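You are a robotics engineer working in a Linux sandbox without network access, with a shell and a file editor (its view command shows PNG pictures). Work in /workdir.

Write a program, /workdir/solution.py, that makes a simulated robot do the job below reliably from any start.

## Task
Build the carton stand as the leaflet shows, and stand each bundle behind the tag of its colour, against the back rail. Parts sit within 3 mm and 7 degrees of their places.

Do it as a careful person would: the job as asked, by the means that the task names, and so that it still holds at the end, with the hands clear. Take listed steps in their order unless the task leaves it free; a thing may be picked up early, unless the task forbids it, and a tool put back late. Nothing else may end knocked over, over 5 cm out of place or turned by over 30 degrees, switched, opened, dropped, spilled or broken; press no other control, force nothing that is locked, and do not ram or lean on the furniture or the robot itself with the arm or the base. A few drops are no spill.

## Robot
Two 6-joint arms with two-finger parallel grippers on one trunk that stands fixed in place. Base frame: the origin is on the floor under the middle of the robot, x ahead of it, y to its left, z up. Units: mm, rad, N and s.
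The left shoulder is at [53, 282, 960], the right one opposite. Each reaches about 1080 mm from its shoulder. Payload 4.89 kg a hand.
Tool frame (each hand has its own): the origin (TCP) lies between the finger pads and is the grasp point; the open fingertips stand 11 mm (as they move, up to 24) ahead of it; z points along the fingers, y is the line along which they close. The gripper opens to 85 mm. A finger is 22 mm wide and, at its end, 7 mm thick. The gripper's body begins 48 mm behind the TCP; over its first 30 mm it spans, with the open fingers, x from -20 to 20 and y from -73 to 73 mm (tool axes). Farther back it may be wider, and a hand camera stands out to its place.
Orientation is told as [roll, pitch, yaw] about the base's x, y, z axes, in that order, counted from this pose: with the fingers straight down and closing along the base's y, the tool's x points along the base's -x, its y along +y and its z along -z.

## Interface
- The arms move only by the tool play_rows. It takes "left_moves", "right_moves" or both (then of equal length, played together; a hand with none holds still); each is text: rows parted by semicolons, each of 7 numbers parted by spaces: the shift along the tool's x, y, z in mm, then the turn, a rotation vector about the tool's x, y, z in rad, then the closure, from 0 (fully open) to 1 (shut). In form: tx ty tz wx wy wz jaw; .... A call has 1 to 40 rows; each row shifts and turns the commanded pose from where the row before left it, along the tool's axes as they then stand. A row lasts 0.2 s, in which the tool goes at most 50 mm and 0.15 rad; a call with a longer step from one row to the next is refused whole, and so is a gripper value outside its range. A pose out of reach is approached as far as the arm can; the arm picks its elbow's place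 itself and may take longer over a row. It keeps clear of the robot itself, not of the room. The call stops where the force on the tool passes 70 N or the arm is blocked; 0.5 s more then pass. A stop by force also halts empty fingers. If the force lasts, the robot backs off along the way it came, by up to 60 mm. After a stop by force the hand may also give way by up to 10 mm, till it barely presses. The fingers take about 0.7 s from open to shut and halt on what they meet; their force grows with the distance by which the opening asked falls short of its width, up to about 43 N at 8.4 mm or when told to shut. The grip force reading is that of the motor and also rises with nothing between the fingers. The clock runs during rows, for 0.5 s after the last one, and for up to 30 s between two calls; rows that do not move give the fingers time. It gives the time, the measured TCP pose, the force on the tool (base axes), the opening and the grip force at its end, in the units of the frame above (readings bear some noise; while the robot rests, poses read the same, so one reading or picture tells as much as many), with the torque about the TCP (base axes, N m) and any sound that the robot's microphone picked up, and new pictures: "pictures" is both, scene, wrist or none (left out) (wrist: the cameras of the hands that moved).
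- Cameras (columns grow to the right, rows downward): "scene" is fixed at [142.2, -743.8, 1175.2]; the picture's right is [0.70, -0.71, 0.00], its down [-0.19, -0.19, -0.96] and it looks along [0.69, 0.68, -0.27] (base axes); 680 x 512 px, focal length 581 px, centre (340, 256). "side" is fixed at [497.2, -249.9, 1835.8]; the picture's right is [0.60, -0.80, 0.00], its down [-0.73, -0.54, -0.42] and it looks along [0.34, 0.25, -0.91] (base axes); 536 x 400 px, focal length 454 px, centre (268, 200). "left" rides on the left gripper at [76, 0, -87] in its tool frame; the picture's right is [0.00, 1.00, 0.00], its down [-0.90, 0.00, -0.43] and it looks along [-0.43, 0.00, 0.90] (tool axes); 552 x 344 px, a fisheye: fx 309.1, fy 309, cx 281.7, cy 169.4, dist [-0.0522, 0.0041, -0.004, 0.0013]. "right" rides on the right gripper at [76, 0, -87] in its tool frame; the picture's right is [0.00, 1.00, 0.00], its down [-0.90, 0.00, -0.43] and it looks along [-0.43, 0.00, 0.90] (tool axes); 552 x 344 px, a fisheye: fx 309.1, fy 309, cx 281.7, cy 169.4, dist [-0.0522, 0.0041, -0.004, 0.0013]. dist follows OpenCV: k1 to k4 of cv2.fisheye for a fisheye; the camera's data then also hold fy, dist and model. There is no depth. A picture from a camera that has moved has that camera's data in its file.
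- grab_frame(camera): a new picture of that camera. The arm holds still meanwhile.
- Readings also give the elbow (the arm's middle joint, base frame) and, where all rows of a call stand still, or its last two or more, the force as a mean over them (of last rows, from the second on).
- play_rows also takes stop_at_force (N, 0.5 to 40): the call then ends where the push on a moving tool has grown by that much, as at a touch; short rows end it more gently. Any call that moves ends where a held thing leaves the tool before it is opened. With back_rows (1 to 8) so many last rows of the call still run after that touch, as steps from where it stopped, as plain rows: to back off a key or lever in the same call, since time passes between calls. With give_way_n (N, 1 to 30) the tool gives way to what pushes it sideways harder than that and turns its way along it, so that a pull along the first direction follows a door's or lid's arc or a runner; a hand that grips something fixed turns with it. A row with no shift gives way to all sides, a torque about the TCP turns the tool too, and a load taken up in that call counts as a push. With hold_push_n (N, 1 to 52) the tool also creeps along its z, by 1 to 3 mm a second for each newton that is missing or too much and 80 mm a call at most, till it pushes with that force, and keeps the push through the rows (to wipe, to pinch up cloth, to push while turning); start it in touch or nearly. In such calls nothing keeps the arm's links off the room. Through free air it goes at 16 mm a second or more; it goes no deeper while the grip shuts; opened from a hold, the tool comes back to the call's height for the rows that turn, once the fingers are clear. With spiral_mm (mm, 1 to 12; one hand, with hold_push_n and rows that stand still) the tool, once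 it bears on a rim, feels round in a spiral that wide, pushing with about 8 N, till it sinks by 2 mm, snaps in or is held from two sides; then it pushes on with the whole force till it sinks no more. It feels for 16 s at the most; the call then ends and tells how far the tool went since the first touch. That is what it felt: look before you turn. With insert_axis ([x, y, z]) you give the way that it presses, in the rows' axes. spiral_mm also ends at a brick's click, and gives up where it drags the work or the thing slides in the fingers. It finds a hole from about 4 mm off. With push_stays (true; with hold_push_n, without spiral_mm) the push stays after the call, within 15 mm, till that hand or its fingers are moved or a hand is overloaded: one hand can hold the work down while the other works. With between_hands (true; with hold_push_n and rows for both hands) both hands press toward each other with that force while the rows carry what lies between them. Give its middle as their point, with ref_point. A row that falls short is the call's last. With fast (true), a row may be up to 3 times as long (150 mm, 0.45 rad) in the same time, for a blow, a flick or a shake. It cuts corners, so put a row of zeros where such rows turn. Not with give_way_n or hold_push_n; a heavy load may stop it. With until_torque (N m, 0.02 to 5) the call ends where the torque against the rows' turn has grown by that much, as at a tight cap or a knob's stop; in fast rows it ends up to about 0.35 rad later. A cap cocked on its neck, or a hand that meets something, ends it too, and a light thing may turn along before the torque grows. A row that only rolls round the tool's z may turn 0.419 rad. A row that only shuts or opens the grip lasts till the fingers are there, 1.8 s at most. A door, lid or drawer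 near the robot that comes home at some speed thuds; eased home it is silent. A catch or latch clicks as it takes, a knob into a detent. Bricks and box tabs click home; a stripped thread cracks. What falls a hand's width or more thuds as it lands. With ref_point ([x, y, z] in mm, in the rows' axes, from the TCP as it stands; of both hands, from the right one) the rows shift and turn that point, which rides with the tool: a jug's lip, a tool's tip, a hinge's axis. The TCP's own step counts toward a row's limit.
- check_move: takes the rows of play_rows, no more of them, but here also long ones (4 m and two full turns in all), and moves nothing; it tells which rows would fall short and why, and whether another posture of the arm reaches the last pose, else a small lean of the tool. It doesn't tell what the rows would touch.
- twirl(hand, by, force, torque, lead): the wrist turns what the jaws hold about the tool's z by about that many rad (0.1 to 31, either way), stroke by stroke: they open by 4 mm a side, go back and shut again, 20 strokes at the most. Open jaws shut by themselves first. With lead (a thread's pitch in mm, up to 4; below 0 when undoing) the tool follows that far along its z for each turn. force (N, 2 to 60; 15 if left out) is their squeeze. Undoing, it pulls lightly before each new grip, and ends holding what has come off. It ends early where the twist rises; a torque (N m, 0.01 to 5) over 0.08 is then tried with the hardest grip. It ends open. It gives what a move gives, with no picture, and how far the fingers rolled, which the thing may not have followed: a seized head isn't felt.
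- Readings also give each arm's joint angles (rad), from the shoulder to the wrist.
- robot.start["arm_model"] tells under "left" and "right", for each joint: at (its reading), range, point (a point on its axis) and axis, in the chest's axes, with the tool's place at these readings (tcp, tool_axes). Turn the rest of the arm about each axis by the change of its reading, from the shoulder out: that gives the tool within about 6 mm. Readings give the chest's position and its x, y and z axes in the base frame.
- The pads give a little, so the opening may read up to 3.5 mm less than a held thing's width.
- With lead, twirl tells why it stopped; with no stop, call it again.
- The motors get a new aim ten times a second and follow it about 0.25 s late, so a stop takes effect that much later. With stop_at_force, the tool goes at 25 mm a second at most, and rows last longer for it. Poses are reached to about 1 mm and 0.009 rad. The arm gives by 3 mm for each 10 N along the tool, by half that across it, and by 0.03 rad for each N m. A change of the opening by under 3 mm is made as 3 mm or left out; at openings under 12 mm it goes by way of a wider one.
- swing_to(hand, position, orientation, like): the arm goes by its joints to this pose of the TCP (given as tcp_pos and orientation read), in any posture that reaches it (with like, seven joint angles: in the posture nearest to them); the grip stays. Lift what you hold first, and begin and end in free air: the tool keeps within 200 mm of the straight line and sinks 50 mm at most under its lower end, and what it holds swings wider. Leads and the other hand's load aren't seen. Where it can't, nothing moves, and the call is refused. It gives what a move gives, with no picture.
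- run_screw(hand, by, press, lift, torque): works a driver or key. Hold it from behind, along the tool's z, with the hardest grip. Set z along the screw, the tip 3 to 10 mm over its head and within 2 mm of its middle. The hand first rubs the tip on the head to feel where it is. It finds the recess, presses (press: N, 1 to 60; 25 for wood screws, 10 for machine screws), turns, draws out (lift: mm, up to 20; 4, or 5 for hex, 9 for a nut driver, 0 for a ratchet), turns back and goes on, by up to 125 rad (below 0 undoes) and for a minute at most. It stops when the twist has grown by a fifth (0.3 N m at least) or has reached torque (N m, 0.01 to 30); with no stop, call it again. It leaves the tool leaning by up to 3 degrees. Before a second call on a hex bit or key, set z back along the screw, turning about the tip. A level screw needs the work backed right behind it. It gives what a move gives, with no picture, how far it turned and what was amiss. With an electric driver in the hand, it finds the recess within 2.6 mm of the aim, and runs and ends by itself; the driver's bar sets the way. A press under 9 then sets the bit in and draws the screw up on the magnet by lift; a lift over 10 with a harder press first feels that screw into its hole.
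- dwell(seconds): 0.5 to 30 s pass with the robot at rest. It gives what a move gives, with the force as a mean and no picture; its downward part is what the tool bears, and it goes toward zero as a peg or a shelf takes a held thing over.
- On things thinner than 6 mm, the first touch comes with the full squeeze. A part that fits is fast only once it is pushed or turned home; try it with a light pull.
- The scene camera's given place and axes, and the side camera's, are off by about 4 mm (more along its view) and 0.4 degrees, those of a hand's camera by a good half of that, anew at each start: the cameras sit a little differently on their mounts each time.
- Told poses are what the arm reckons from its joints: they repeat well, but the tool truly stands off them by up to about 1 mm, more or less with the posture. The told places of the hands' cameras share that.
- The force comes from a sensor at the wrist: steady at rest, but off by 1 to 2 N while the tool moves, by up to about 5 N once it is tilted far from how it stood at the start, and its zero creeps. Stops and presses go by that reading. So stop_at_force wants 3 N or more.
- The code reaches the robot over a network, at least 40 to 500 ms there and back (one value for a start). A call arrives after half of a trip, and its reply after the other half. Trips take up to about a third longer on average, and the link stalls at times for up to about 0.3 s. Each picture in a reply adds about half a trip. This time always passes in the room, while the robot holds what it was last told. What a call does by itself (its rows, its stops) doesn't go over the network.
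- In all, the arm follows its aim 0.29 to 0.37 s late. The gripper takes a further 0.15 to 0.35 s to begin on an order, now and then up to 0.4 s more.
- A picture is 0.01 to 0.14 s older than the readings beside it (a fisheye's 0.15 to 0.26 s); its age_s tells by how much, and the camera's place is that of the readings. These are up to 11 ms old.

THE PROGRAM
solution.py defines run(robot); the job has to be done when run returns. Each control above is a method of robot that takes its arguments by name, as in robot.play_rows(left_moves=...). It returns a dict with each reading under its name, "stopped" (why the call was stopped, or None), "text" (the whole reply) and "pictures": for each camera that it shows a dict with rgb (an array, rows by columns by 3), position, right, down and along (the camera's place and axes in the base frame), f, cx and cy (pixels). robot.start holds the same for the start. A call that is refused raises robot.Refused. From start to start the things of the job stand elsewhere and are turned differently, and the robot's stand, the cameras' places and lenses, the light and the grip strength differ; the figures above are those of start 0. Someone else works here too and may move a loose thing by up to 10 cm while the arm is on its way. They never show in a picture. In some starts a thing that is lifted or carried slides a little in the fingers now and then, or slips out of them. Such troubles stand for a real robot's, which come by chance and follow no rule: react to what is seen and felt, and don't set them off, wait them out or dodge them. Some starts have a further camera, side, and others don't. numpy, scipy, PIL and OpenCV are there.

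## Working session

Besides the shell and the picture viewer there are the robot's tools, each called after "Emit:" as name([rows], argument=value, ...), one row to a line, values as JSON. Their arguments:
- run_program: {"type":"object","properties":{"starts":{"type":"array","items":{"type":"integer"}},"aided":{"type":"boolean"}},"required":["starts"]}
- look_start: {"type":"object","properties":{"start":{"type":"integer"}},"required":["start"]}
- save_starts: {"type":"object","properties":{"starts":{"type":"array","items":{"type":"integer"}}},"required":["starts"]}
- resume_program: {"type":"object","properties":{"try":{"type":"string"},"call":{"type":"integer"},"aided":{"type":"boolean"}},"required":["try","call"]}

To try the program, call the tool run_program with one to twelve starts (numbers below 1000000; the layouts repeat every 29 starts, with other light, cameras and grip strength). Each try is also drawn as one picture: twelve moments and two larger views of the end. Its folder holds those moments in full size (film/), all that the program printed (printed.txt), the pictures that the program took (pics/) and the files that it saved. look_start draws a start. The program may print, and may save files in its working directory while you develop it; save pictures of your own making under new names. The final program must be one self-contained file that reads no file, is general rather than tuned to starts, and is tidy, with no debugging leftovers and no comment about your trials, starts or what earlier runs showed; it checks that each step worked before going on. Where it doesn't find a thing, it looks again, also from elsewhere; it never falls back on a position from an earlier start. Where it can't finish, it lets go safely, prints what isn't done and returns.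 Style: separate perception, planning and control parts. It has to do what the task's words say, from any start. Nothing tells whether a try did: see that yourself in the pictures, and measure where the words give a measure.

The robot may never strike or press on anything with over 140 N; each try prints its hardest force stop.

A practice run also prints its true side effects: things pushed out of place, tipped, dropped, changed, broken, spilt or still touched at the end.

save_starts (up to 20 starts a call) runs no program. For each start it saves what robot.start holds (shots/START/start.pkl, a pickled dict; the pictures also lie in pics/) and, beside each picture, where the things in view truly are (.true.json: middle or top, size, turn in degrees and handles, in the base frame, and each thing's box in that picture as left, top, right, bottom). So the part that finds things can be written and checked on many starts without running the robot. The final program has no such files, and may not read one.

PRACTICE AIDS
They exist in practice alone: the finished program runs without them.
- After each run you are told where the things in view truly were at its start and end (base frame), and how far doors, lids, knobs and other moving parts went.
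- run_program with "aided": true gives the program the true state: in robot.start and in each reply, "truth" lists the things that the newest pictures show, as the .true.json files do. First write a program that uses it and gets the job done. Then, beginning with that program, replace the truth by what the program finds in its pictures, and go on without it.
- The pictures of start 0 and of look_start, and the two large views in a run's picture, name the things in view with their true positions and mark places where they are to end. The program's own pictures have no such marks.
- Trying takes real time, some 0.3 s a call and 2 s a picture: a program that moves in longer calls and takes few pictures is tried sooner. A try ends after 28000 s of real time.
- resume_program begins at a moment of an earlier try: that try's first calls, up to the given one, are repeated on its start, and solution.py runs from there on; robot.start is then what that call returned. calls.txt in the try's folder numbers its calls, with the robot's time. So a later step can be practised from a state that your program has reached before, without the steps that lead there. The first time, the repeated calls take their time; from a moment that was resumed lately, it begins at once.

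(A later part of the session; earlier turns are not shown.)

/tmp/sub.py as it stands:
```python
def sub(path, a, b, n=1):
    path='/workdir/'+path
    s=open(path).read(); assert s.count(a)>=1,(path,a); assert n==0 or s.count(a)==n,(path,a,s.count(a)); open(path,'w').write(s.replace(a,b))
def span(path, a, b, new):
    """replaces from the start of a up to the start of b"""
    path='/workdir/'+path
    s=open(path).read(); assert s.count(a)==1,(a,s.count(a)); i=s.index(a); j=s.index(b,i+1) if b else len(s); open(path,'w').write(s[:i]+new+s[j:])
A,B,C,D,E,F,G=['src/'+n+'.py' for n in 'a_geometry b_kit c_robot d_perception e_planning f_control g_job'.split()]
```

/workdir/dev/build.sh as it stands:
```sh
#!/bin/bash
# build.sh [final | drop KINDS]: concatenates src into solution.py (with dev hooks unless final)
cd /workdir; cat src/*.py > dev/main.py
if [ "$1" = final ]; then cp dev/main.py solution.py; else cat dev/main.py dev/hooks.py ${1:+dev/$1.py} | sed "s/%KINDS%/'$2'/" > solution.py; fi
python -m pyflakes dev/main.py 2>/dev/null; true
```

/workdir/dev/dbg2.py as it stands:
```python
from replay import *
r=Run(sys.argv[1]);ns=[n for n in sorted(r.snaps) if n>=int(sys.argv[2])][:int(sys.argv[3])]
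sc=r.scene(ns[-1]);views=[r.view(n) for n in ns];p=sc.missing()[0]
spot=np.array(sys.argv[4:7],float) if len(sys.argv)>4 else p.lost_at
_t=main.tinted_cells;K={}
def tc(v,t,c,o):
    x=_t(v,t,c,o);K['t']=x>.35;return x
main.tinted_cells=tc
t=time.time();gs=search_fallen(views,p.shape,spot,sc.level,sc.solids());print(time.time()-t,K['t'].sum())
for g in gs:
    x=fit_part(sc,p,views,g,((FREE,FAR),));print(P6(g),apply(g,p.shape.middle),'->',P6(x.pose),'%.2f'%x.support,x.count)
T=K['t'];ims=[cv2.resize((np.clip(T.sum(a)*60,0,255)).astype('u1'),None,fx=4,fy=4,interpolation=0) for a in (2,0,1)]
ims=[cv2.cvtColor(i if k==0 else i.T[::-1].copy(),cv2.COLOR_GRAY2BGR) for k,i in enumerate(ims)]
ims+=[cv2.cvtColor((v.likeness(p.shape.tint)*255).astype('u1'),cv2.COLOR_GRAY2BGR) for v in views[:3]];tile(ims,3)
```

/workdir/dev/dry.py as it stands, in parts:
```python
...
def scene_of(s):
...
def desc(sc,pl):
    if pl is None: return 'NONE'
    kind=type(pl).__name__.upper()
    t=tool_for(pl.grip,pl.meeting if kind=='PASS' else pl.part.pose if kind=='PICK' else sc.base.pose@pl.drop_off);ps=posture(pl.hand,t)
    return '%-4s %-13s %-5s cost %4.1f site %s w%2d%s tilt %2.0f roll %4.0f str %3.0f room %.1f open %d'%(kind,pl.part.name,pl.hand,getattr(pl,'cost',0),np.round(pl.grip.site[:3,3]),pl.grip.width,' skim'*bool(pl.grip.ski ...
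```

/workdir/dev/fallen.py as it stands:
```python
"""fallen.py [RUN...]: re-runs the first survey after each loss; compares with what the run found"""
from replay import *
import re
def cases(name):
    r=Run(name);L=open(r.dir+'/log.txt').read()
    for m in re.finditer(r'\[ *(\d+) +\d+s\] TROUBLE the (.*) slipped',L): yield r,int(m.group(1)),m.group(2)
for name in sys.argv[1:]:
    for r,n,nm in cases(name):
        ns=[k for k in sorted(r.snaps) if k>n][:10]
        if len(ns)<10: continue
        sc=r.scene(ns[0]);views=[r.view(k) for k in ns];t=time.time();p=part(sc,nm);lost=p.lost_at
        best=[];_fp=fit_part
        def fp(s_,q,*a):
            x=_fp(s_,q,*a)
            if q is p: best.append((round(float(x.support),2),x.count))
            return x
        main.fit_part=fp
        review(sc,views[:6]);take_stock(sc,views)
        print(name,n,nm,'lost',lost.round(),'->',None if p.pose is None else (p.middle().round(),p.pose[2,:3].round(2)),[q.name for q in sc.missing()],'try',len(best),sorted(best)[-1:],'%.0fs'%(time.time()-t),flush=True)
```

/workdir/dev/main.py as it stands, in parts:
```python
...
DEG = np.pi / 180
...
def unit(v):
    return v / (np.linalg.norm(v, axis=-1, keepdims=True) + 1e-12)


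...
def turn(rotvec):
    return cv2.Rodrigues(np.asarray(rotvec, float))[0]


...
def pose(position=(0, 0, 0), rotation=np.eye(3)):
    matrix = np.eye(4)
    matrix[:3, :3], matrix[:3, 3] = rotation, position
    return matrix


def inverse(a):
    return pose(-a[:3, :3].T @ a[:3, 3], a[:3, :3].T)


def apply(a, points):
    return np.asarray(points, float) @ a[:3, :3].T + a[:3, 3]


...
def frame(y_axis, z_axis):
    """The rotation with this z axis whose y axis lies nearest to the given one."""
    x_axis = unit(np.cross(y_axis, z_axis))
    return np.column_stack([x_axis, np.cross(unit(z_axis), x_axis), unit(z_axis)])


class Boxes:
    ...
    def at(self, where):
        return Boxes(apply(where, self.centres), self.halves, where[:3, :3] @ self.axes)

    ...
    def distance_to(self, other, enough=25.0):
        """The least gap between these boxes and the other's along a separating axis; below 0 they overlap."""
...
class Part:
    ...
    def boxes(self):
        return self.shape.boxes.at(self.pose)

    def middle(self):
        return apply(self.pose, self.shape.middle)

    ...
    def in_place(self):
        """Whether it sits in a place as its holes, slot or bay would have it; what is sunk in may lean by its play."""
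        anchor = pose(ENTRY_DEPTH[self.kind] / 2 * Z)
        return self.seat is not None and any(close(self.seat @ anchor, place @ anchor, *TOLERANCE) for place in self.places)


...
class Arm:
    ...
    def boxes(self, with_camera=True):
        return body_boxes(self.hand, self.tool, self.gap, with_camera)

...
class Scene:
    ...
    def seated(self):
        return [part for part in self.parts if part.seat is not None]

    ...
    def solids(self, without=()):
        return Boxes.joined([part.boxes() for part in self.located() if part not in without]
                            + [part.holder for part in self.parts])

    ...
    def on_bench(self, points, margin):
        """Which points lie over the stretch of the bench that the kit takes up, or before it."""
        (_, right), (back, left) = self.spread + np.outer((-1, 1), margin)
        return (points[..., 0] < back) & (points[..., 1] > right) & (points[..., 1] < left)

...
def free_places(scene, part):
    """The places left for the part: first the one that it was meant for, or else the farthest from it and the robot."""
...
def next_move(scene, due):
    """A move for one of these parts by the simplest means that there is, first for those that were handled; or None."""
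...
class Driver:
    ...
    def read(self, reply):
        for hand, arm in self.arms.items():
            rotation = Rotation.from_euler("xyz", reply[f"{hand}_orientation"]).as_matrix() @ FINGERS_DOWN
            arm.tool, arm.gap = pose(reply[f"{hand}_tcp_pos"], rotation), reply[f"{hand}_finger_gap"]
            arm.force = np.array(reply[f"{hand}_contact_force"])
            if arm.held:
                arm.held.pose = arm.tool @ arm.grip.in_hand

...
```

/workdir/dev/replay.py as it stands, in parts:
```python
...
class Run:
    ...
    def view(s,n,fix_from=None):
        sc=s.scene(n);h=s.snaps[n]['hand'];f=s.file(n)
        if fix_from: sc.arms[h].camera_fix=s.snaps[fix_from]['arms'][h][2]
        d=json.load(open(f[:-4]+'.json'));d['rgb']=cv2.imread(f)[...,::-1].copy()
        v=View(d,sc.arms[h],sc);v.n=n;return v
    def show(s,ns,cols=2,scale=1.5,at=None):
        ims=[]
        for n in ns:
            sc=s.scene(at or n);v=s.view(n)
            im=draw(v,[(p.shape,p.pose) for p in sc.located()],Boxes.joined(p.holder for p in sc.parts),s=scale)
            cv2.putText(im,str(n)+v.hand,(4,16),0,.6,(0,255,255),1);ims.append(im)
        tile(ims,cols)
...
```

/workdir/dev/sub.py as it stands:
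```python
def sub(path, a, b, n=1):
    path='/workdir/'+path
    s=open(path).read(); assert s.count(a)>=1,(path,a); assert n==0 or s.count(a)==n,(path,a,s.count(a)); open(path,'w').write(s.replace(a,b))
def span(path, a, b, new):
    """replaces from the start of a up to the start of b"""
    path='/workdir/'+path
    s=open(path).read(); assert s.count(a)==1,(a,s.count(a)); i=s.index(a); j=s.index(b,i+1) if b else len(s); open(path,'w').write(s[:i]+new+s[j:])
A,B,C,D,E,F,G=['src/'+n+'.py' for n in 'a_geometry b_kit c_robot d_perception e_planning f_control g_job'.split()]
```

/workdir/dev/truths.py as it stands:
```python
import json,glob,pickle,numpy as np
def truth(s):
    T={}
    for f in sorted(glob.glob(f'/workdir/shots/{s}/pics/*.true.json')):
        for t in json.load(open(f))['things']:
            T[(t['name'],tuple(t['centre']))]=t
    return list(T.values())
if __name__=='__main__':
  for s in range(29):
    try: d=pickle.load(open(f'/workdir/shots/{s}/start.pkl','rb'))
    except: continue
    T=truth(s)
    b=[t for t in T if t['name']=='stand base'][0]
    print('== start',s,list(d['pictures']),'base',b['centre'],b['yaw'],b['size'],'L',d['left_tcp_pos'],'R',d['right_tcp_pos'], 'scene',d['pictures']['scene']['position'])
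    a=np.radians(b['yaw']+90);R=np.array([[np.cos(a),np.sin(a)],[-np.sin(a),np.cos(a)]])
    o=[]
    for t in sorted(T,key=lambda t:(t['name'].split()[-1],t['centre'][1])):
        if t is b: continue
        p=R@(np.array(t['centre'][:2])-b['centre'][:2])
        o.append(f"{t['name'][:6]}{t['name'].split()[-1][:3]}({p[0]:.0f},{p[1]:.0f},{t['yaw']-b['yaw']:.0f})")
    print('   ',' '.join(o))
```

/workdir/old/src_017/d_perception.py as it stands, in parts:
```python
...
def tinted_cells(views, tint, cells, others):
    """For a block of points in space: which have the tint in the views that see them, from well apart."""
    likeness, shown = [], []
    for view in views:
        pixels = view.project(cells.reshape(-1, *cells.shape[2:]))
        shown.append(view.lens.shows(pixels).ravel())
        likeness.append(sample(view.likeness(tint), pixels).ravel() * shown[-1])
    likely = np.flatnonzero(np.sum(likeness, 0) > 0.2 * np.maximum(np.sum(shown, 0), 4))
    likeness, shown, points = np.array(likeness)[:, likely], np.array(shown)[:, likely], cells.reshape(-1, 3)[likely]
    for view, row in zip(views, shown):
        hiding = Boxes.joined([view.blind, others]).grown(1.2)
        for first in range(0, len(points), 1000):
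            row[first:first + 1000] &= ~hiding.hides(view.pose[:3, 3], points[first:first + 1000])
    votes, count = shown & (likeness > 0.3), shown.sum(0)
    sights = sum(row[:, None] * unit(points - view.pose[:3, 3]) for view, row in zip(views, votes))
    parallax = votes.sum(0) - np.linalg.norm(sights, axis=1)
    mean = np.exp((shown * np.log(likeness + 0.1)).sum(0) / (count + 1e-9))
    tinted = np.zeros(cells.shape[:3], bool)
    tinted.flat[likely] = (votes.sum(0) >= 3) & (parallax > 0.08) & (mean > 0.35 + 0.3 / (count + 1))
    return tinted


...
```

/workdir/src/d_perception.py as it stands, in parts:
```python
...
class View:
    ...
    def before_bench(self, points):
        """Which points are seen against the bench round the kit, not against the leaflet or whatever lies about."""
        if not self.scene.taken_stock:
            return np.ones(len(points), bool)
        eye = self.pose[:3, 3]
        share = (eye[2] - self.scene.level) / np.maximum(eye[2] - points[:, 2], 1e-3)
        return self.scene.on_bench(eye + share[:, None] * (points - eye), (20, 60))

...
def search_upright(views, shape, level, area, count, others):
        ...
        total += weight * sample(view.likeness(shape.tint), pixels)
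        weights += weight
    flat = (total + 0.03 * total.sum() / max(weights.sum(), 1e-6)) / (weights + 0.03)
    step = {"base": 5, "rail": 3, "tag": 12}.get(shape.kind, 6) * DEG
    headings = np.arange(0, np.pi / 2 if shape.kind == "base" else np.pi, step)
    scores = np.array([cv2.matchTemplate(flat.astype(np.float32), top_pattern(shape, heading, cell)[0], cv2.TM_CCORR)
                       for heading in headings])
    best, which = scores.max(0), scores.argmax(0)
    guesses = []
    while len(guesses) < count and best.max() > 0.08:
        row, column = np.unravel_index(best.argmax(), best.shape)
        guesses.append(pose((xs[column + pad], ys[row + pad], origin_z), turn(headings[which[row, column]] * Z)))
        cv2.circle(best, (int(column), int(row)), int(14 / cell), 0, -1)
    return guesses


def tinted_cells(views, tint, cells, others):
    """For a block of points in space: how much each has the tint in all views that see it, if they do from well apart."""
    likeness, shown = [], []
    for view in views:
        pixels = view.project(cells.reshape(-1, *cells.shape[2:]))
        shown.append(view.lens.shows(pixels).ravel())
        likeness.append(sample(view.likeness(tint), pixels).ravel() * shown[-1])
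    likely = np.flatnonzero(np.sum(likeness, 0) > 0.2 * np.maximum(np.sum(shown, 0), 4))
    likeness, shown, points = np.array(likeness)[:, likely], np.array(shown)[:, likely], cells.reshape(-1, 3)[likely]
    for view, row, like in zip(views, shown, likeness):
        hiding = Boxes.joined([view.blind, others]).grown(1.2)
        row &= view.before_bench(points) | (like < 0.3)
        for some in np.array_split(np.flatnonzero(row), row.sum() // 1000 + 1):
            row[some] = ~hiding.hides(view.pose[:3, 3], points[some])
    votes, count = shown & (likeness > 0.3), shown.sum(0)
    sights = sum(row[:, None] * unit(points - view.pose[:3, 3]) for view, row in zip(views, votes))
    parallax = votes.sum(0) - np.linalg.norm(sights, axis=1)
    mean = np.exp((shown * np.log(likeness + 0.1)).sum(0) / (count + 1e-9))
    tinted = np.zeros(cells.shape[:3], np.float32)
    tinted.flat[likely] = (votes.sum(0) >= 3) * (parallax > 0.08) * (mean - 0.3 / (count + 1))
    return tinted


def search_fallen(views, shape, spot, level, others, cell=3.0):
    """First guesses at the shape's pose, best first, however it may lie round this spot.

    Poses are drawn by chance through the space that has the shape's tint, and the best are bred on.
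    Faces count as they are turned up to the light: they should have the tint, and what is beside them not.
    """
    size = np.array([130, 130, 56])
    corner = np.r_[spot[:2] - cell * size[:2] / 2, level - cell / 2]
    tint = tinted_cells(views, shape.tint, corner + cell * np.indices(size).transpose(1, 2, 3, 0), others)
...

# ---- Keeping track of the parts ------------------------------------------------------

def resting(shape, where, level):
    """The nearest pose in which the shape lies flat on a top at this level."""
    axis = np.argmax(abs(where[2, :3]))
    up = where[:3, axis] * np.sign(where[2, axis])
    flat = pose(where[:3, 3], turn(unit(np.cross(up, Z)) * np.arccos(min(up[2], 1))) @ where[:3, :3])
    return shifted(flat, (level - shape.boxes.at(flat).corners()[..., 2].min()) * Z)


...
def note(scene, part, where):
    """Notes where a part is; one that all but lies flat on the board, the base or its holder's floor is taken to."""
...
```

View /workdir/dev/a.png

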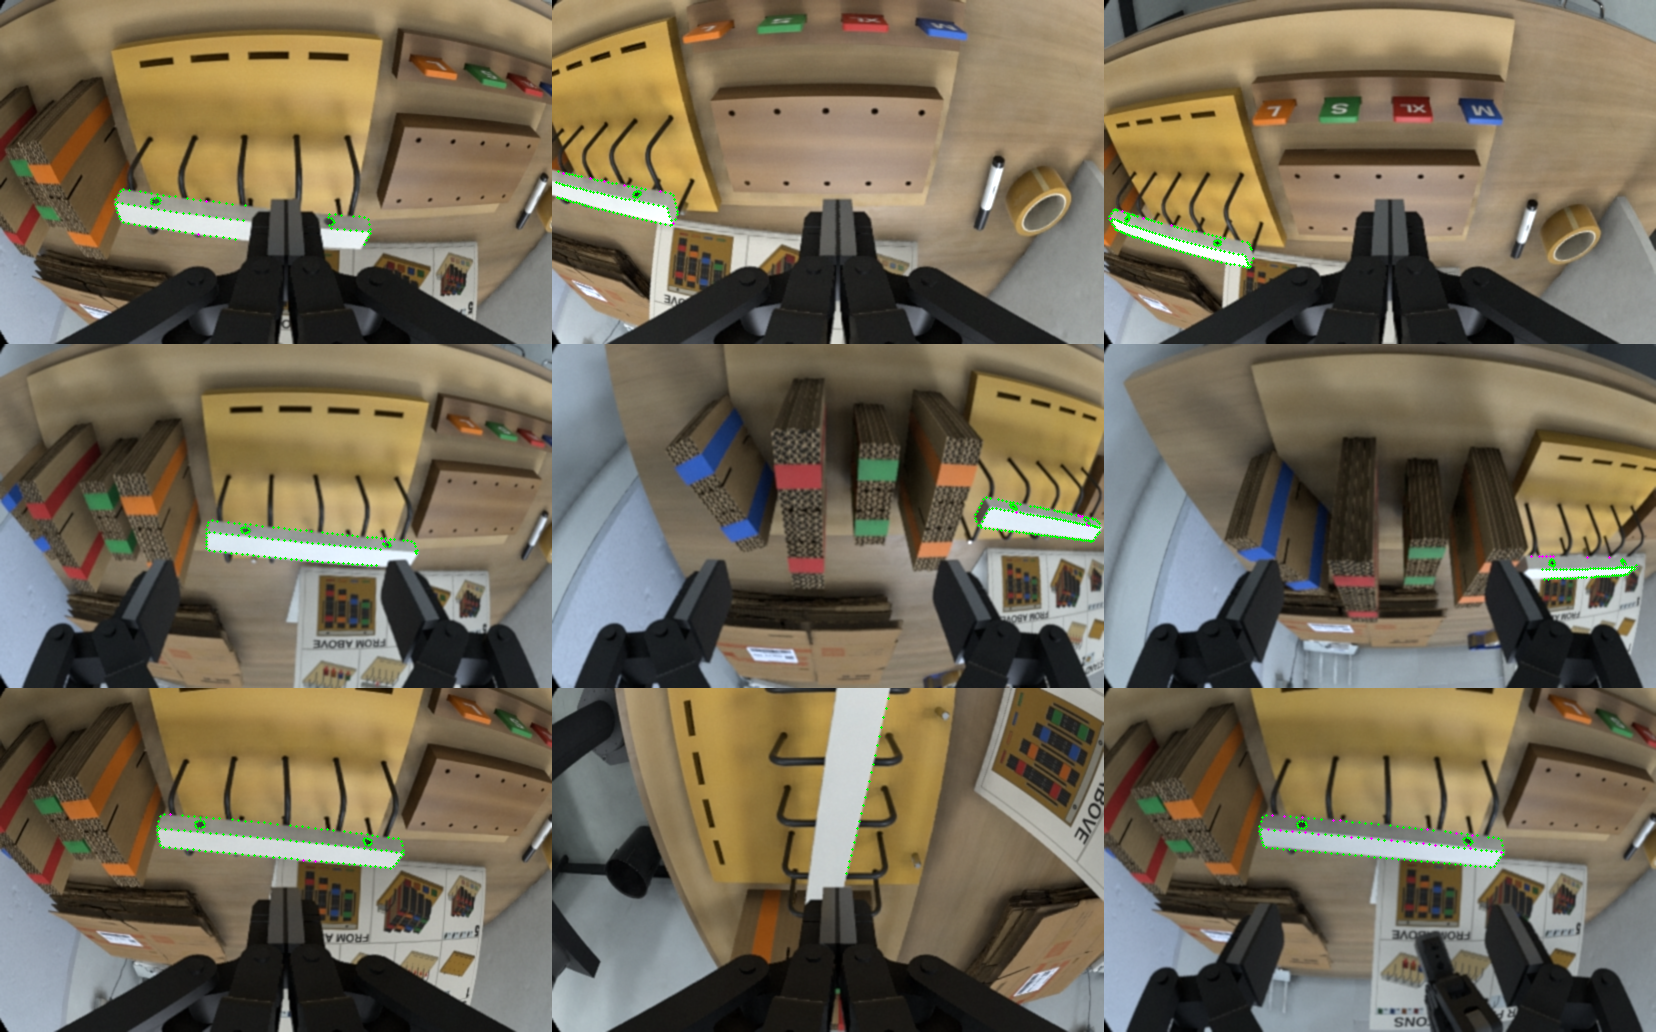

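```bash
cd /workdir/dev; export OMP_NUM_THREADS=1; sed -i 's/sc=r.scene(ns\[-1\])/sc=r.scene(ns[0])/' dbg2.py; cat > /tmp/p.py <<'EOF'
from sub import *
sub(D,"        row &= view.before_bench(points) | (like < 0.3)\n","")
sub(D,"    for view, row, like in zip(views, shown, likeness):","    for view, row in zip(views, shown):")
sub(D,"    tinted.flat[likely] = (votes.sum(0) >= 3) * (parallax > 0.08) * (mean - 0.3 / (count + 1))",
"""    on_bench = (votes & [view.before_bench(points) for view in views]).any(0)
    tinted.flat[likely] = (on_bench & (votes.sum(0) >= 3) & (parallax > 0.08)) * (mean - 0.3 / (count + 1))""")
EOF
PYTHONPATH=. python /tmp/p.py && ./build.sh; python dbg2.py 017_start18 186 10;  cp a.png b.png; python dbg2.py 017_start19 161 10; python -c "
import cv2,numpy as np
cv2.imwrite('a.png',np.vstack([cv2.imread(f)[:520] for f in ('b.png','a.png')])[::2,::2])"
```

```text
10.075668811798096 25691
[ 938.43 -175.58  779.86   38.59    0.61 -175.43] [ 932.55 -175.69  792.56] -> [ 941.88 -178.93  782.08  -59.4     0.26  169.02] 0.40 296
[ 937.99 -186.96  792.2    -1.48  171.57    4.66] [ 940.02 -186.19  778.37] -> [ 937.18 -185.95  794.04    1.05  166.74    1.06] 0.39 260
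[ 942.35 -161.59  780.89   51.92    0.08 -172.33] [ 934.62 -161.6   792.56] -> [ 942.21 -165.9   782.73  -61.43    0.43  168.26] 0.42 273
[ 927.58 -183.88  799.68 -167.54   -0.84  -61.59] [ 936.64 -183.49  789.02] -> [ 924.06 -183.41  803.7   168.39   -1.41   62.76] 0.52 293
[ 922.74 -156.2   808.49  171.    -11.86   19.02] [ 925.67 -158.23  794.95] -> [ 922.01 -159.31  806.17  169.9    -9.94   34.25] 0.43 262
[ 940.23 -161.98  769.08   -7.26  -13.22   -5.78] [ 937.13 -160.07  782.6 ] -> [ 940.08 -171.7   772.9    -3.26  -19.15   -4.11] 0.40 248
[ 929.57 -142.08  802.56 -170.16   -2.61  -52.42] [ 937.43 -141.51  790.99] -> [ 925.08 -140.66  803.53  168.83   -1.39   61.39] 0.42 271
[ 933.77 -199.33  798.03    5.    170.14   -4.92] [ 936.11 -200.2   784.25] -> [ 936.5  -202.25  794.61    1.51  163.12   -0.27] 0.41 278
7.981050252914429 33423
[845.36 -17.25 849.75 100.03  -7.24 140.16] [858.44 -19.28 854.31] -> [845.01 -18.91 855.22 121.94  -9.1  123.79] 0.99 368
[847.29 -16.12 846.7    4.84  60.65  -7.76] [859.36 -18.   853.53] -> [844.98 -18.88 855.22   6.65  88.75  -6.66] 0.99 368
[854.26 -18.66 868.64  14.93 162.31  -3.28] [858.27 -19.58 855.26] -> [853.52 -19.55 867.66  11.87 158.66  -2.28] 0.56 403
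[866.67 -24.33 839.95   1.08 -21.9   -6.82] [861.45 -24.27 852.94] -> [863.43 -21.65 841.38  -1.63 -21.02  -8.44] 0.54 402
[865.44 -12.67 839.56  -2.5  -13.51  -9.97] [862.24 -11.78 853.16] -> [864.08 -20.14 841.06  -1.84 -20.12  -8.73] 0.54 439
[866.73 -21.51 841.78  -0.59 -25.24  -7.56] [860.79 -20.97 854.45] -> [863.49 -21.06 841.48  -1.63 -21.1   -8.45] 0.56 402
[ 874.96  -11.5   858.39 -150.05   13.36   89.93] [862.79  -9.46 851.78] -> [ 874.44  -11.1   855.93 -124.42    9.11  121.35] 0.37 332
[867.77 -25.44 843.2  -48.63   3.78 165.37] [860.27 -24.33 854.97] -> [863.44 -21.81 841.48 -31.79   2.44 168.63] 0.56 402
```

View /workdir/dev/a.png

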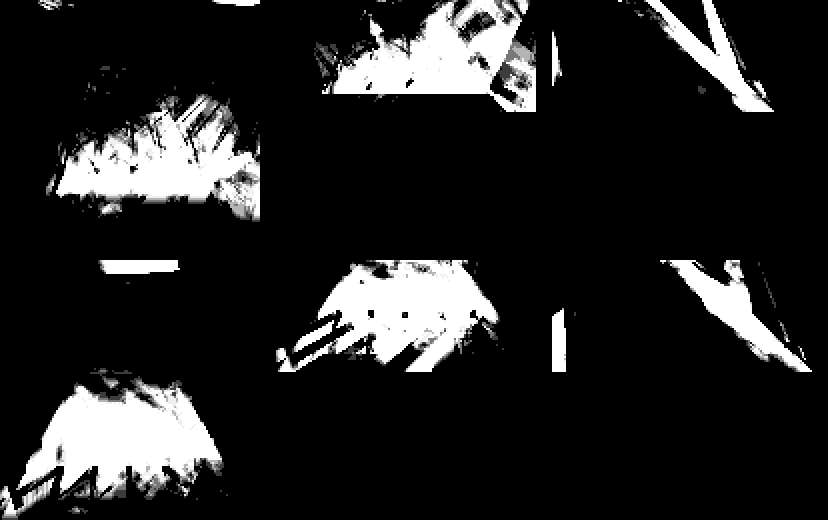

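```bash
cd /workdir/dev; export OMP_NUM_THREADS=1; cat > /tmp/p.py <<'EOF'
from sub import *
span(D,"    guesses = []\n    for k in np.argsort(-worth):","\n\n# ---- Keeping track","""    found, guesses = [pose(middles[k], rotations[k]) for k in np.argsort(-worth)], []
    for guess in [way for where in found for way in (*on_its_sides(where), where)] if shape.kind == "rail" else found:
        guess = guess @ pose(-shape.middle)
        if all(np.linalg.norm(apply(guess, shape.points[some])[:, None] - apply(other, shape.points), axis=2).min(1).max() > 5
               for other in guesses):
            guesses.append(guess)
        if len(guesses) == 9:
            break
    return guesses
""")
sub(D,'def search_fallen(','''def on_its_sides(where):
    """The rail's pose rolled about its length till it lies level, on a wide side and on a narrow one."""
    along = where[:3, 1]
    level = unit(np.cross(along, Z))
    return [pose(where[:3, 3], frame(along, up)) for up in (level, np.cross(level, along))]


def search_fallen(''')
EOF
PYTHONPATH=. python /tmp/p.py && ./build.sh; (python fallen.py 017_start16 017_start17 016_start13 016_start8 > f1.txt 2>&1 &); python fallen.py 017_start18 017_start19 016_start10 015_start10; sleep 10; cat f1.txt
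```

```text
017_start18 127 hoop 1 lost [869.  64. 845.] -> (array([869., -41., 789.]), array([-0.  , -0.99, -0.13])) [] try 2 [(0.97, 467)] 5s
017_start18 185 back rail lost [ 854. -182.  888.] -> (array([ 931., -183.,  790.]), array([-1., -0., -0.])) [] try 2 [(0.92, 272)] 10s
017_start19 111 hoop 4 lost [856. 311. 846.] -> (array([857., 220., 791.]), array([0., 1., 0.])) [] try 2 [(0.97, 472)] 5s
017_start19 160 back rail lost [789. -20. 888.] -> (array([859., -21., 856.]), array([-1.  , -0.  ,  0.01])) [] try 2 [(0.99, 533)] 9s
016_start10 139 back rail lost [670. -21. 800.] -> (array([673., -13., 771.]), array([ 0., -0.,  1.])) [] try 3 [(0.99, 514)] 4s
016_start10 303 blue bundle lost [ 814. -306.  991.] -> (array([ 823., -234.,  812.]), array([0., 0., 1.])) [] try 2 [(1.0, 587)] 6s
016_start10 332 blue bundle lost [ 823. -235.  832.] -> (array([ 822., -236.,  812.]), array([-0., -0.,  1.])) [] try 2 [(0.99, 574)] 7s
017_start16 44 hoop 5 lost [ 874. -199.  845.] -> (array([ 886., -338.,  803.]), array([-0., -0., -1.])) [] try 6 [(0.96, 447)] 5s
017_start17 43 hoop 5 lost [907.  47. 843.] -> (array([909., -35., 782.]), array([ 0., -1., -0.])) [] try 6 [(0.99, 277)] 5s
017_start17 159 back rail lost [720. -20. 817.] -> (array([721., -15., 771.]), array([ 0., -0.,  1.])) [] try 3 [(1.0, 497)] 5s
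017_start17 239 orange tag lost [775. 125. 852.] -> (array([779.,  94., 782.]), array([1.  , 0.03, 0.  ])) [] try 2 [(0.89, 384)] 4s
016_start13 194 blue tag lost [725. 395. 846.] -> (array([729., 359., 793.]), array([-0.01, -1.  , -0.  ])) [] try 2 [(1.0, 270)] 4s
016_start13 265 orange bundle lost [ 825. -145.  848.] -> (array([ 815., -147.,  820.]), array([-0.,  0.,  1.])) [] try 2 [(0.97, 678)] 8s
```

```bash
cd /workdir/dev; cat dry.py | head -60
```

```text
from util import *
from truths import truth
def scene_of(s):
    sc=Scene();T=truth(s)
    d=pickle.load(open(f'/workdir/shots/{s}/start.pkl','rb'))
    for h,a in sc.arms.items():
        a.tool=pose(d[h+'_tcp_pos'],FINGERS_DOWN);a.lens=Lens(d['pictures'][h])
    hs=list(sc.hoops);sc.level=758
    for t in sorted(T,key=lambda t:t['name']!='stand base'):
        n=t['name'];yaw=(t['yaw']+90)*DEG;c=t['centre']
        if n=='stand base': sc.set_base(pose((c[0],c[1],780),turn(yaw*Z)));continue
        if n=='wire hoop':p=hs.pop(0)
        elif n=='back rail':p=sc.rail
        elif 'size tag' in n:p=[q for q in sc.tags if q.shape.tint==n.split()[0]][0]
        elif 'bundle' in n:p=[q for q in sc.bundles if q.shape.tint==n.split('-')[0]][0]
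        else: continue
        note(sc,p,pose((c[0],c[1],t['foot_top_z'][0]),turn(yaw*Z)))
    sc.fence_in()
    return sc
def desc(sc,pl):
    if pl is None: return 'NONE'
    kind=type(pl).__name__.upper()
    t=tool_for(pl.grip,pl.meeting if kind=='PASS' else pl.part.pose if kind=='PICK' else sc.base.pose@pl.drop_off);ps=posture(pl.hand,t)
    return '%-4s %-13s %-5s cost %4.1f site %s w%2d%s tilt %2.0f roll %4.0f str %3.0f room %.1f open %d'%(kind,pl.part.name,pl.hand,getattr(pl,'cost',0),np.round(pl.grip.site[:3,3]),pl.grip.width,' skim'*bool(pl.grip.skims),np.arccos(-t[2,2])/DEG,ps.roll/DEG,ps.stretch,pl.access.room,pl.access.opening)+(' lean %.0f'%(np.arccos(min(1,pl.drop_off[2,2]))/DEG) if kind=='PUT' else ' at %s'%t[:3,3].round())
```

```bash
cd /workdir/dev; cat > falls.py <<'EOF'
"""falls.py KIND SEED...: a part of this kind lies at random; plans (no routes) until it is in place"""
from dry import *
def case(kind,seed):
    rng=np.random.default_rng(seed);n=int(rng.integers(29));sc=scene_of(n);B=sc.base.pose
    steps=dict(hoop=sc.hoops,rail=[sc.rail],tag=sc.tags,bundle=sc.bundles)
    for k,ps in steps.items():
        ps=list(ps)
        if k==kind:
            if k!='hoop': rng.shuffle(ps)
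            i=int(rng.integers(len(ps)));p=ps[i];ps=ps[:i]
        for q in ps:
            pl=free_places(sc,q)[0];q.picked_at=q.pose;note(sc,q,B@pl)
        if k==kind: break
    p.picked_at=p.pose;p.goal=free_places(sc,p)[0];a,b=p.middle(),(B@p.goal)[:3,3]
    for _ in range(3000):
        xy=a+(b-a)*rng.random()+rng.normal(0,35,3)
        ups=dict(hoop=[Y,-Y],rail=[X,-X,Z,-Z],tag=[X,-X,X,-X,Y],bundle=[Z,Z,-Z,X])[kind];up=ups[rng.integers(len(ups))]
        R=turn((rng.uniform(-np.pi,np.pi) if kind in('hoop','tag') else rng.normal(0,.3))*Z)
        R0=frame(Y if abs(up[1])<.5 else X,up).T
        if kind in('rail','bundle'): R=R@B[:3,:3]
        w=pose(xy,R@R0)@pose(-p.shape.middle)
        on=abs(apply(inverse(B),xy)[:2]).max()<115
        w=resting(p.shape,w,sc.level+22*on)
        if p.shape.boxes.at(w).distance_to(sc.solids(without=[p]))>-.01 and sc.on_bench(xy,(0,0)) and xy[0]>sc.spread[0,0]: break
    note(sc,p,w);return n,sc,p
def solve(sc,p,verbose=False):
    out=[]
    for _ in range(9):
        if p.in_place(): return True,out
        pl=next_move(sc,[p])
        if verbose: print(desc(sc,pl))
        if pl is None: return False,out
        arm=sc.arms[pl.hand];out.append(type(pl).__name__+'~'*bool(pl.grip.skims and type(pl) is Pick))
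        if type(pl) is Pick: arm.held,arm.grip=p,pl.grip;p.picked_at,p.seat,p.goal=p.pose,None,pl.place
        elif type(pl) is Pass: sc.other(arm).held=None;arm.held,arm.grip=p,pl.grip;p.pose=pl.meeting
        else: arm.held=None;note(sc,p,sc.base.pose@pl.place)
    return False,out
if __name__=='__main__':
    kind=sys.argv[1];seeds=range(int(sys.argv[2]),int(sys.argv[3])) if len(sys.argv)>3 else [int(sys.argv[2])];tally={}
    for s in seeds:
        n,sc,p=case(kind,s);w=inverse(sc.base.pose)@p.pose;t=time.time();ok,out=solve(sc,p,len(seeds)==1)
        key=' '.join(out) if ok else 'FAIL';tally[key]=tally.get(key,0)+1
        if not ok or time.time()-t>25: print(s,'L',n,p.name,'seated',len(sc.seated()),'uv',apply(w,p.shape.middle).round(),'up',w[2,:3].round(),'yaw %.0f'%(np.arctan2(*w[1::-1,2 if abs(w[2,2])<.5 else 0])/DEG),ok,out,'%.0fs'%(time.time()-t),flush=True)
    print(kind,tally)
EOF
export OMP_NUM_THREADS=1; (python falls.py hoop 0 30; python falls.py rail 0 20) > f1.txt 2>&1 & (python falls.py tag 0 30;python falls.py bundle 0 15); wait; cat f1.txt
```

```text
13 L 25 blue tag seated 10 uv [-91.  19.   3.] up [1. 0. 0.] yaw 158 True ['Pick~', 'Pass', 'Put'] 59s
21 L 8 red tag seated 8 uv [-73.  54.   3.] up [1. 0. 0.] yaw 123 False [] 27s
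22 L 22 green tag seated 9 uv [-58.  76.   3.] up [1. 0. 0.] yaw -60 False [] 45s
25 L 14 blue tag seated 6 uv [-145.  174.   -5.] up [0. 1. 0.] yaw 76 False [] 3s
26 L 24 red tag seated 8 uv [-62.  14.   3.] up [1. 0. 0.] yaw 59 True ['Pick~', 'Pass', 'Put'] 26s
tag {'Pick Put': 5, 'Pick~ Pass Put': 4, 'Pick~ Put': 18, 'FAIL': 3}
10 L 22 blue bundle seated 13 uv [ -11. -309.   50.] up [1. 0. 0.] yaw -165 False [] 3s
14 L 4 green bundle seated 10 uv [  29. -221.   40.] up [1. 0. 0.] yaw -173 False [] 3s
bundle {'Pick Put': 9, 'Pick Pass Put': 4, 'FAIL': 2}
hoop {'Pick~ Pass Put': 15, 'Pick~ Put': 15}
3 L 23 back rail seated 5 uv [-85. -20.   9.] up [1. 0. 0.] yaw 176 False [] 3s
5 L 19 back rail seated 5 uv [50. 15. 14.] up [ 0.  0. -1.] yaw -178 False [] 2s
6 L 12 back rail seated 5 uv [12. 11.  9.] up [-1.  0.  0.] yaw -3 False [] 1s
9 L 12 back rail seated 5 uv [-74.  27.   9.] up [-1.  0.  0.] yaw -11 False [] 3s
10 L 22 back rail seated 5 uv [-51.  -9.   9.] up [-1.  0.  0.] yaw -3 False [] 2s
11 L 3 back rail seated 5 uv [ 16. -18.   9.] up [1. 0. 0.] yaw 171 False [] 3s
12 L 17 back rail seated 5 uv [-108.   29.    9.] up [1. 0. 0.] yaw 157 False [] 3s
13 L 25 back rail seated 5 uv [  6. -18.  14.] up [ 0.  0. -1.] yaw 174 False [] 3s
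14 L 4 back rail seated 5 uv [-60. -21.   9.] up [-1.  0.  0.] yaw -4 False [] 2s
15 L 27 back rail seated 5 uv [ 11. -33.  14.] up [0. 0. 1.] yaw -9 False [] 1s
17 L 21 back rail seated 5 uv [-141.   21.   -8.] up [ 0.  0. -1.] yaw -180 False [] 3s
18 L 25 back rail seated 5 uv [21. 14. 14.] up [0. 0. 1.] yaw -13 False [] 11s
19 L 17 back rail seated 5 uv [32. 22.  9.] up [1. 0. 0.] yaw -171 False [] 3s
rail {'Pick Put': 2, 'Pick Pass Put': 5, 'FAIL': 13}
```

```bash
cd /workdir/dev; grep -n -A12 "PICK hoop 5" ../runs/017_start16/log.txt | sed -n 14,62p | cut -c1-230; python - <<'EOF'
from replay import *
import re
r=Run('017_start16');L=open(r.dir+'/log.txt').read()
ns=[n for n in sorted(r.snaps) if n>70][:30];print(ns)
ns=[n for n in ns if r.snaps[n]['arms'][r.snaps[n]['hand']][0][2,3]<900][:2]
r.show(ns,2,1.5)
EOF
```

```text
--
146:[ 86   182s] PICK hoop 5        right cost 18.7 site [-45.   0.  56.] w 6 skim tilt 60 roll  -61 str 751 room 3.6 open 17 at [ 842. -310.  796.] cpu 2.9
147-[ 87   197s]    play left 18  at [ 440.9  420.1 1040. ] err [ 0.9   0.1   0.3   0.    0.11 -0.  ] F [ 0.  -0.6 -1. ] gap 85.3 0.1  
148-[ 88   202s]    play right 22  at [ 842.8 -266.8  820.4] err [-0.71  0.38 -0.72 -0.09  0.32  0.08] F [2.9 1.5 0. ] gap 0.0 34.4  
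149-[ 89   204s]    play right 3  at [ 842.8 -266.7  820.4] err [-0.42  0.33 -0.43 -0.05  0.19  0.05] F [ 2.8  1.6 -0.3] gap 16.9 0.1  
150-[ 90   204s]    fit hoop dark [90] sup 0.28 n 67 moved [ 0.27 -0.27  0.05 -0.    0.01  0.09] to [ 885.81 -338.01  845.55]
151-[ 90   204s]    fit hoop dark [90] sup 0.93 n 98 moved [ 0.87  2.62 -0.99  0.08 -0.1   0.04] to [ 886.4  -335.12  844.51]
152-[ 91   209s]    play right 22 {'stop_at_force': 4} at [ 842.2 -307.8  792.1] err [-0.31  0.05 -0.02  0.06 -0.17  0.19] F [ 3.3  1.5 -0.5] gap 16.9 0.0  
153-[ 92   210s]    play right 3  at [ 842.1 -307.7  791.2] err [-0.41  0.15 -0.92  0.06 -0.17  0.19] F [ 3.3  1.2 -0.3] gap 0.0 34.6  
154-[ 93   212s]    play right 3  at [ 842.3 -307.7  791.4] err [-0.21  0.15 -0.72  0.06 -0.17  0.19] F [ 3.3  1.2 -0.1] gap 16.9 0.1  
155-[ 94   214s]    play right 8  at [ 843.6 -264.5  816.6] err [-0.73  0.09 -0.52  0.06 -0.12  0.09] F [ 2.8  1.2 -1.1] gap 16.9 0.0  
156-[ 94   214s] TROUBLE the fingers did not get hold of the hoop 5
157-[ 95   216s]    play right 7  at [ 843.5 -264.1  969.6] err [-0.1   0.4  -0.1  -0.   -0.06  0.1 ] F [ 2.2  1.4 -1.4] gap 16.9 0.1  
158-[ 96   221s]    play right 20  at [ 750.6 -219.8  973.8] err [ 0.11  0.29  0.41  0.11  0.22 -0.14] F [-0.1 -1.1 -0.3] gap 16.9 0.1  
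--
205:[107   236s] PICK hoop 5        right cost 18.7 site [-45.   0.  40.] w 6 skim tilt 60 roll  -62 str 747 room 4.9 open 24 at [ 841. -311.  812.] cpu 3.3
206-[108   246s]    play right 25  at [ 842.3 -266.9  837.3] err [ 0.21  0.34  0.18  0.13 -0.    0.07] F [ 2.9  1.4 -0.4] gap 16.9 0.1  
207-[109   247s]    play right 3  at [ 842.2 -266.9  837.4] err [ 0.02  0.2   0.21  0.19 -0.01 -0.02] F [ 3.   1.5 -0.2] gap 24.1 0.0  
208-[110   247s]    fit hoop dark [110] sup 0.22 n 68 moved [ 0.36 -0.17  0.02 -0.   -0.03 -0.04] to [ 885.37 -337.42  845.52]
209-[110   247s]    fit hoop dark [110] sup 0.91 n 87 moved [ 0.91  2.27 -0.69 -0.05 -0.07  0.39] to [ 885.92 -334.99  844.82]
210-[110   247s]    fit hoop dark [110] sup 0.92 n 86 moved [ 0.87  2.11 -1.11 -0.05 -0.18  0.51] to [ 885.88 -335.15  844.39]
211-[111   252s]    play right 21 {'stop_at_force': 4} at [ 841.4 -309.2  808. ] err [-0.13 -0.65 -0.12 -0.28 -0.25  0.18] F [ 3.5  1.1 -0.5] gap 24.1 0.2  
212-[112   254s]    play right 3  at [ 841.4 -309.2  808. ] err [-0.13 -0.65 -0.12 -0.28 -0.25  0.18] F [ 3.2  1.  -0.6] gap 0.0 34.1  
213-[113   256s]    play right 3  at [ 841.4 -309.1  807.9] err [-0.13 -0.55 -0.22 -0.28 -0.19  0.08] F [ 3.4  1.  -0.4] gap 24.1 0.0  
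214-[114   258s]    play right 8  at [ 842.7 -264.7  832.6] err [ 0.17  0.56 -0.52 -0.28 -0.19  0.14] F [ 3.2  1.4 -1.1] gap 24.1 0.0  
215-[114   258s] TROUBLE the fingers did not get hold of the hoop 5
216-[115   260s]    play left 5  at [652.6 100.5 969.7] err [ 0.2  0.3 -0.  -0.   0.  -0. ] F [-0.3 -1.7 -2.4] gap 85.3 0.0  
217-[116   262s]    play right 7  at [ 842.  -264.9  970.1] err [-0.7   0.    0.4  -0.   -0.06  0.1 ] F [ 3.5  1.2 -1.5] gap 24.1 0.1  
--
263:[128   279s] PICK hoop 5        right cost 18.7 site [-45.   0.  56.] w 6 skim tilt 50 roll  -71 str 730 room 4.7 open 24 at [ 840. -312.  798.] cpu 3.6
264-[129   289s]    play right 24  at [ 841.2 -273.9  829.8] err [ 0.09 -0.51 -0.35 -0.42  0.12 -0.12] F [ 2.4  1.  -0.2] gap 24.1 0.1  
265-[130   290s]    play right 3  at [ 841.2 -274.   829.9] err [ 0.05 -0.41 -0.11 -0.25  0.07 -0.07] F [ 2.4  0.9 -0.3] gap 24.1 0.0  
266-[131   290s]    fit hoop dark [131] sup 0.61 n 108 moved [ 0.39  1.   -0.15  0.03  0.01  0.28] to [ 885.05 -336.25  845.35]
267-[131   290s]    fit hoop dark [131] sup 0.89 n 109 moved [ 2.    1.31 -1.24  0.01 -0.14  0.14] to [ 886.66 -335.94  844.26]
268-[131   290s]    fit hoop dark [131] sup 0.89 n 109 moved [ 1.92  1.17 -1.92  0.03 -0.29  0.26] to [ 886.58 -336.09  843.58]
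269-[132   295s]    play right 22 {'stop_at_force': 4} at [ 842.  -310.8  793.3] err [-0.18 -0.33 -0.72  0.1   0.37 -0.33] F [ 2.3  0.9 -0.5] gap 24.1 0.0  
270-[133   297s]    play right 3  at [ 842.  -310.8  793.3] err [-0.18 -0.33 -0.72  0.1   0.37 -0.33] F [ 2.3  0.9 -0.5] gap 0.0 34.6  
271-[134   299s]    play right 3  at [ 842.  -310.8  793.4] err [-0.18 -0.33 -0.62  0.1   0.37 -0.33] F [ 2.3  1.  -0.4] gap 24.1 0.1  
272-[135   301s]    play right 8  at [ 843.1 -272.3  825.9] err [ 0.13 -0.12 -0.25  0.1   0.37 -0.22] F [ 2.4  0.4 -0.6] gap 24.1 0.0  
273-[135   301s] TROUBLE the fingers did not get hold of the hoop 5
274-[136   303s]    play left 5  at [651.9  99.6 969.8] err [ 0.  -0.1  0.1 -0.   0.  -0. ] F [-0.9 -1.8 -2.3] gap 85.3 0.1  
275-[137   305s]    play right 7  at [ 843.4 -272.1  969.6] err [ 0.3   0.2  -0.1  -0.   -0.07  0.09] F [ 2.4  0.8 -1.3] gap 24.1 0.0  
--
325:[149   322s] PICK hoop 5        right cost 20.2 site [45.  0. 56.] w 6 skim tilt 40 roll  -79 str 801 room 5.1 open 24 at [ 930. -315.  800.] cpu 3.7
326-[150   331s]    play right 18  at [ 930.5 -315.7  910.4] err [ 0.04 -0.21  0.75  0.01 -0.   -0.2 ] F [ 2.2  1.1 -0.7] gap 24.1 0.0  
327-[151   332s]    play right 3  at [ 930.4 -315.8  910.6] err [-0.08 -0.22  0.65  0.   -0.09 -0.05] F [ 2.   0.7 -0.7] gap 24.1 0.0  
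328-[152   332s]    fit hoop dark [152] sup 0.67 n 59 moved [-0.13  0.21  0.01 -0.01 -0.   -0.92] to [ 885.17 -337.86  845.51]
329-[152   332s]    fit hoop dark [152] sup 0.98 n 59 moved [ 2.15  1.86 -0.09  0.02 -0.01  0.47] to [ 887.45 -336.22  845.41]
330-[153   340s]    play right 36 {'stop_at_force': 4} at [ 932.6 -314.   795.5] err [ 0.17 -0.73 -0.15  0.01 -0.09 -0.08] F [ 2.2  0.5 -0.1] gap 24.1 0.0  
[72, 74, 76, 78, 80, 82, 84, 86, 90, 97, 99, 101, 103, 105, 107, 110, 118, 120, 122, 124, 126, 128, 131, 139, 141, 143, 145, 147, 149, 152]
```

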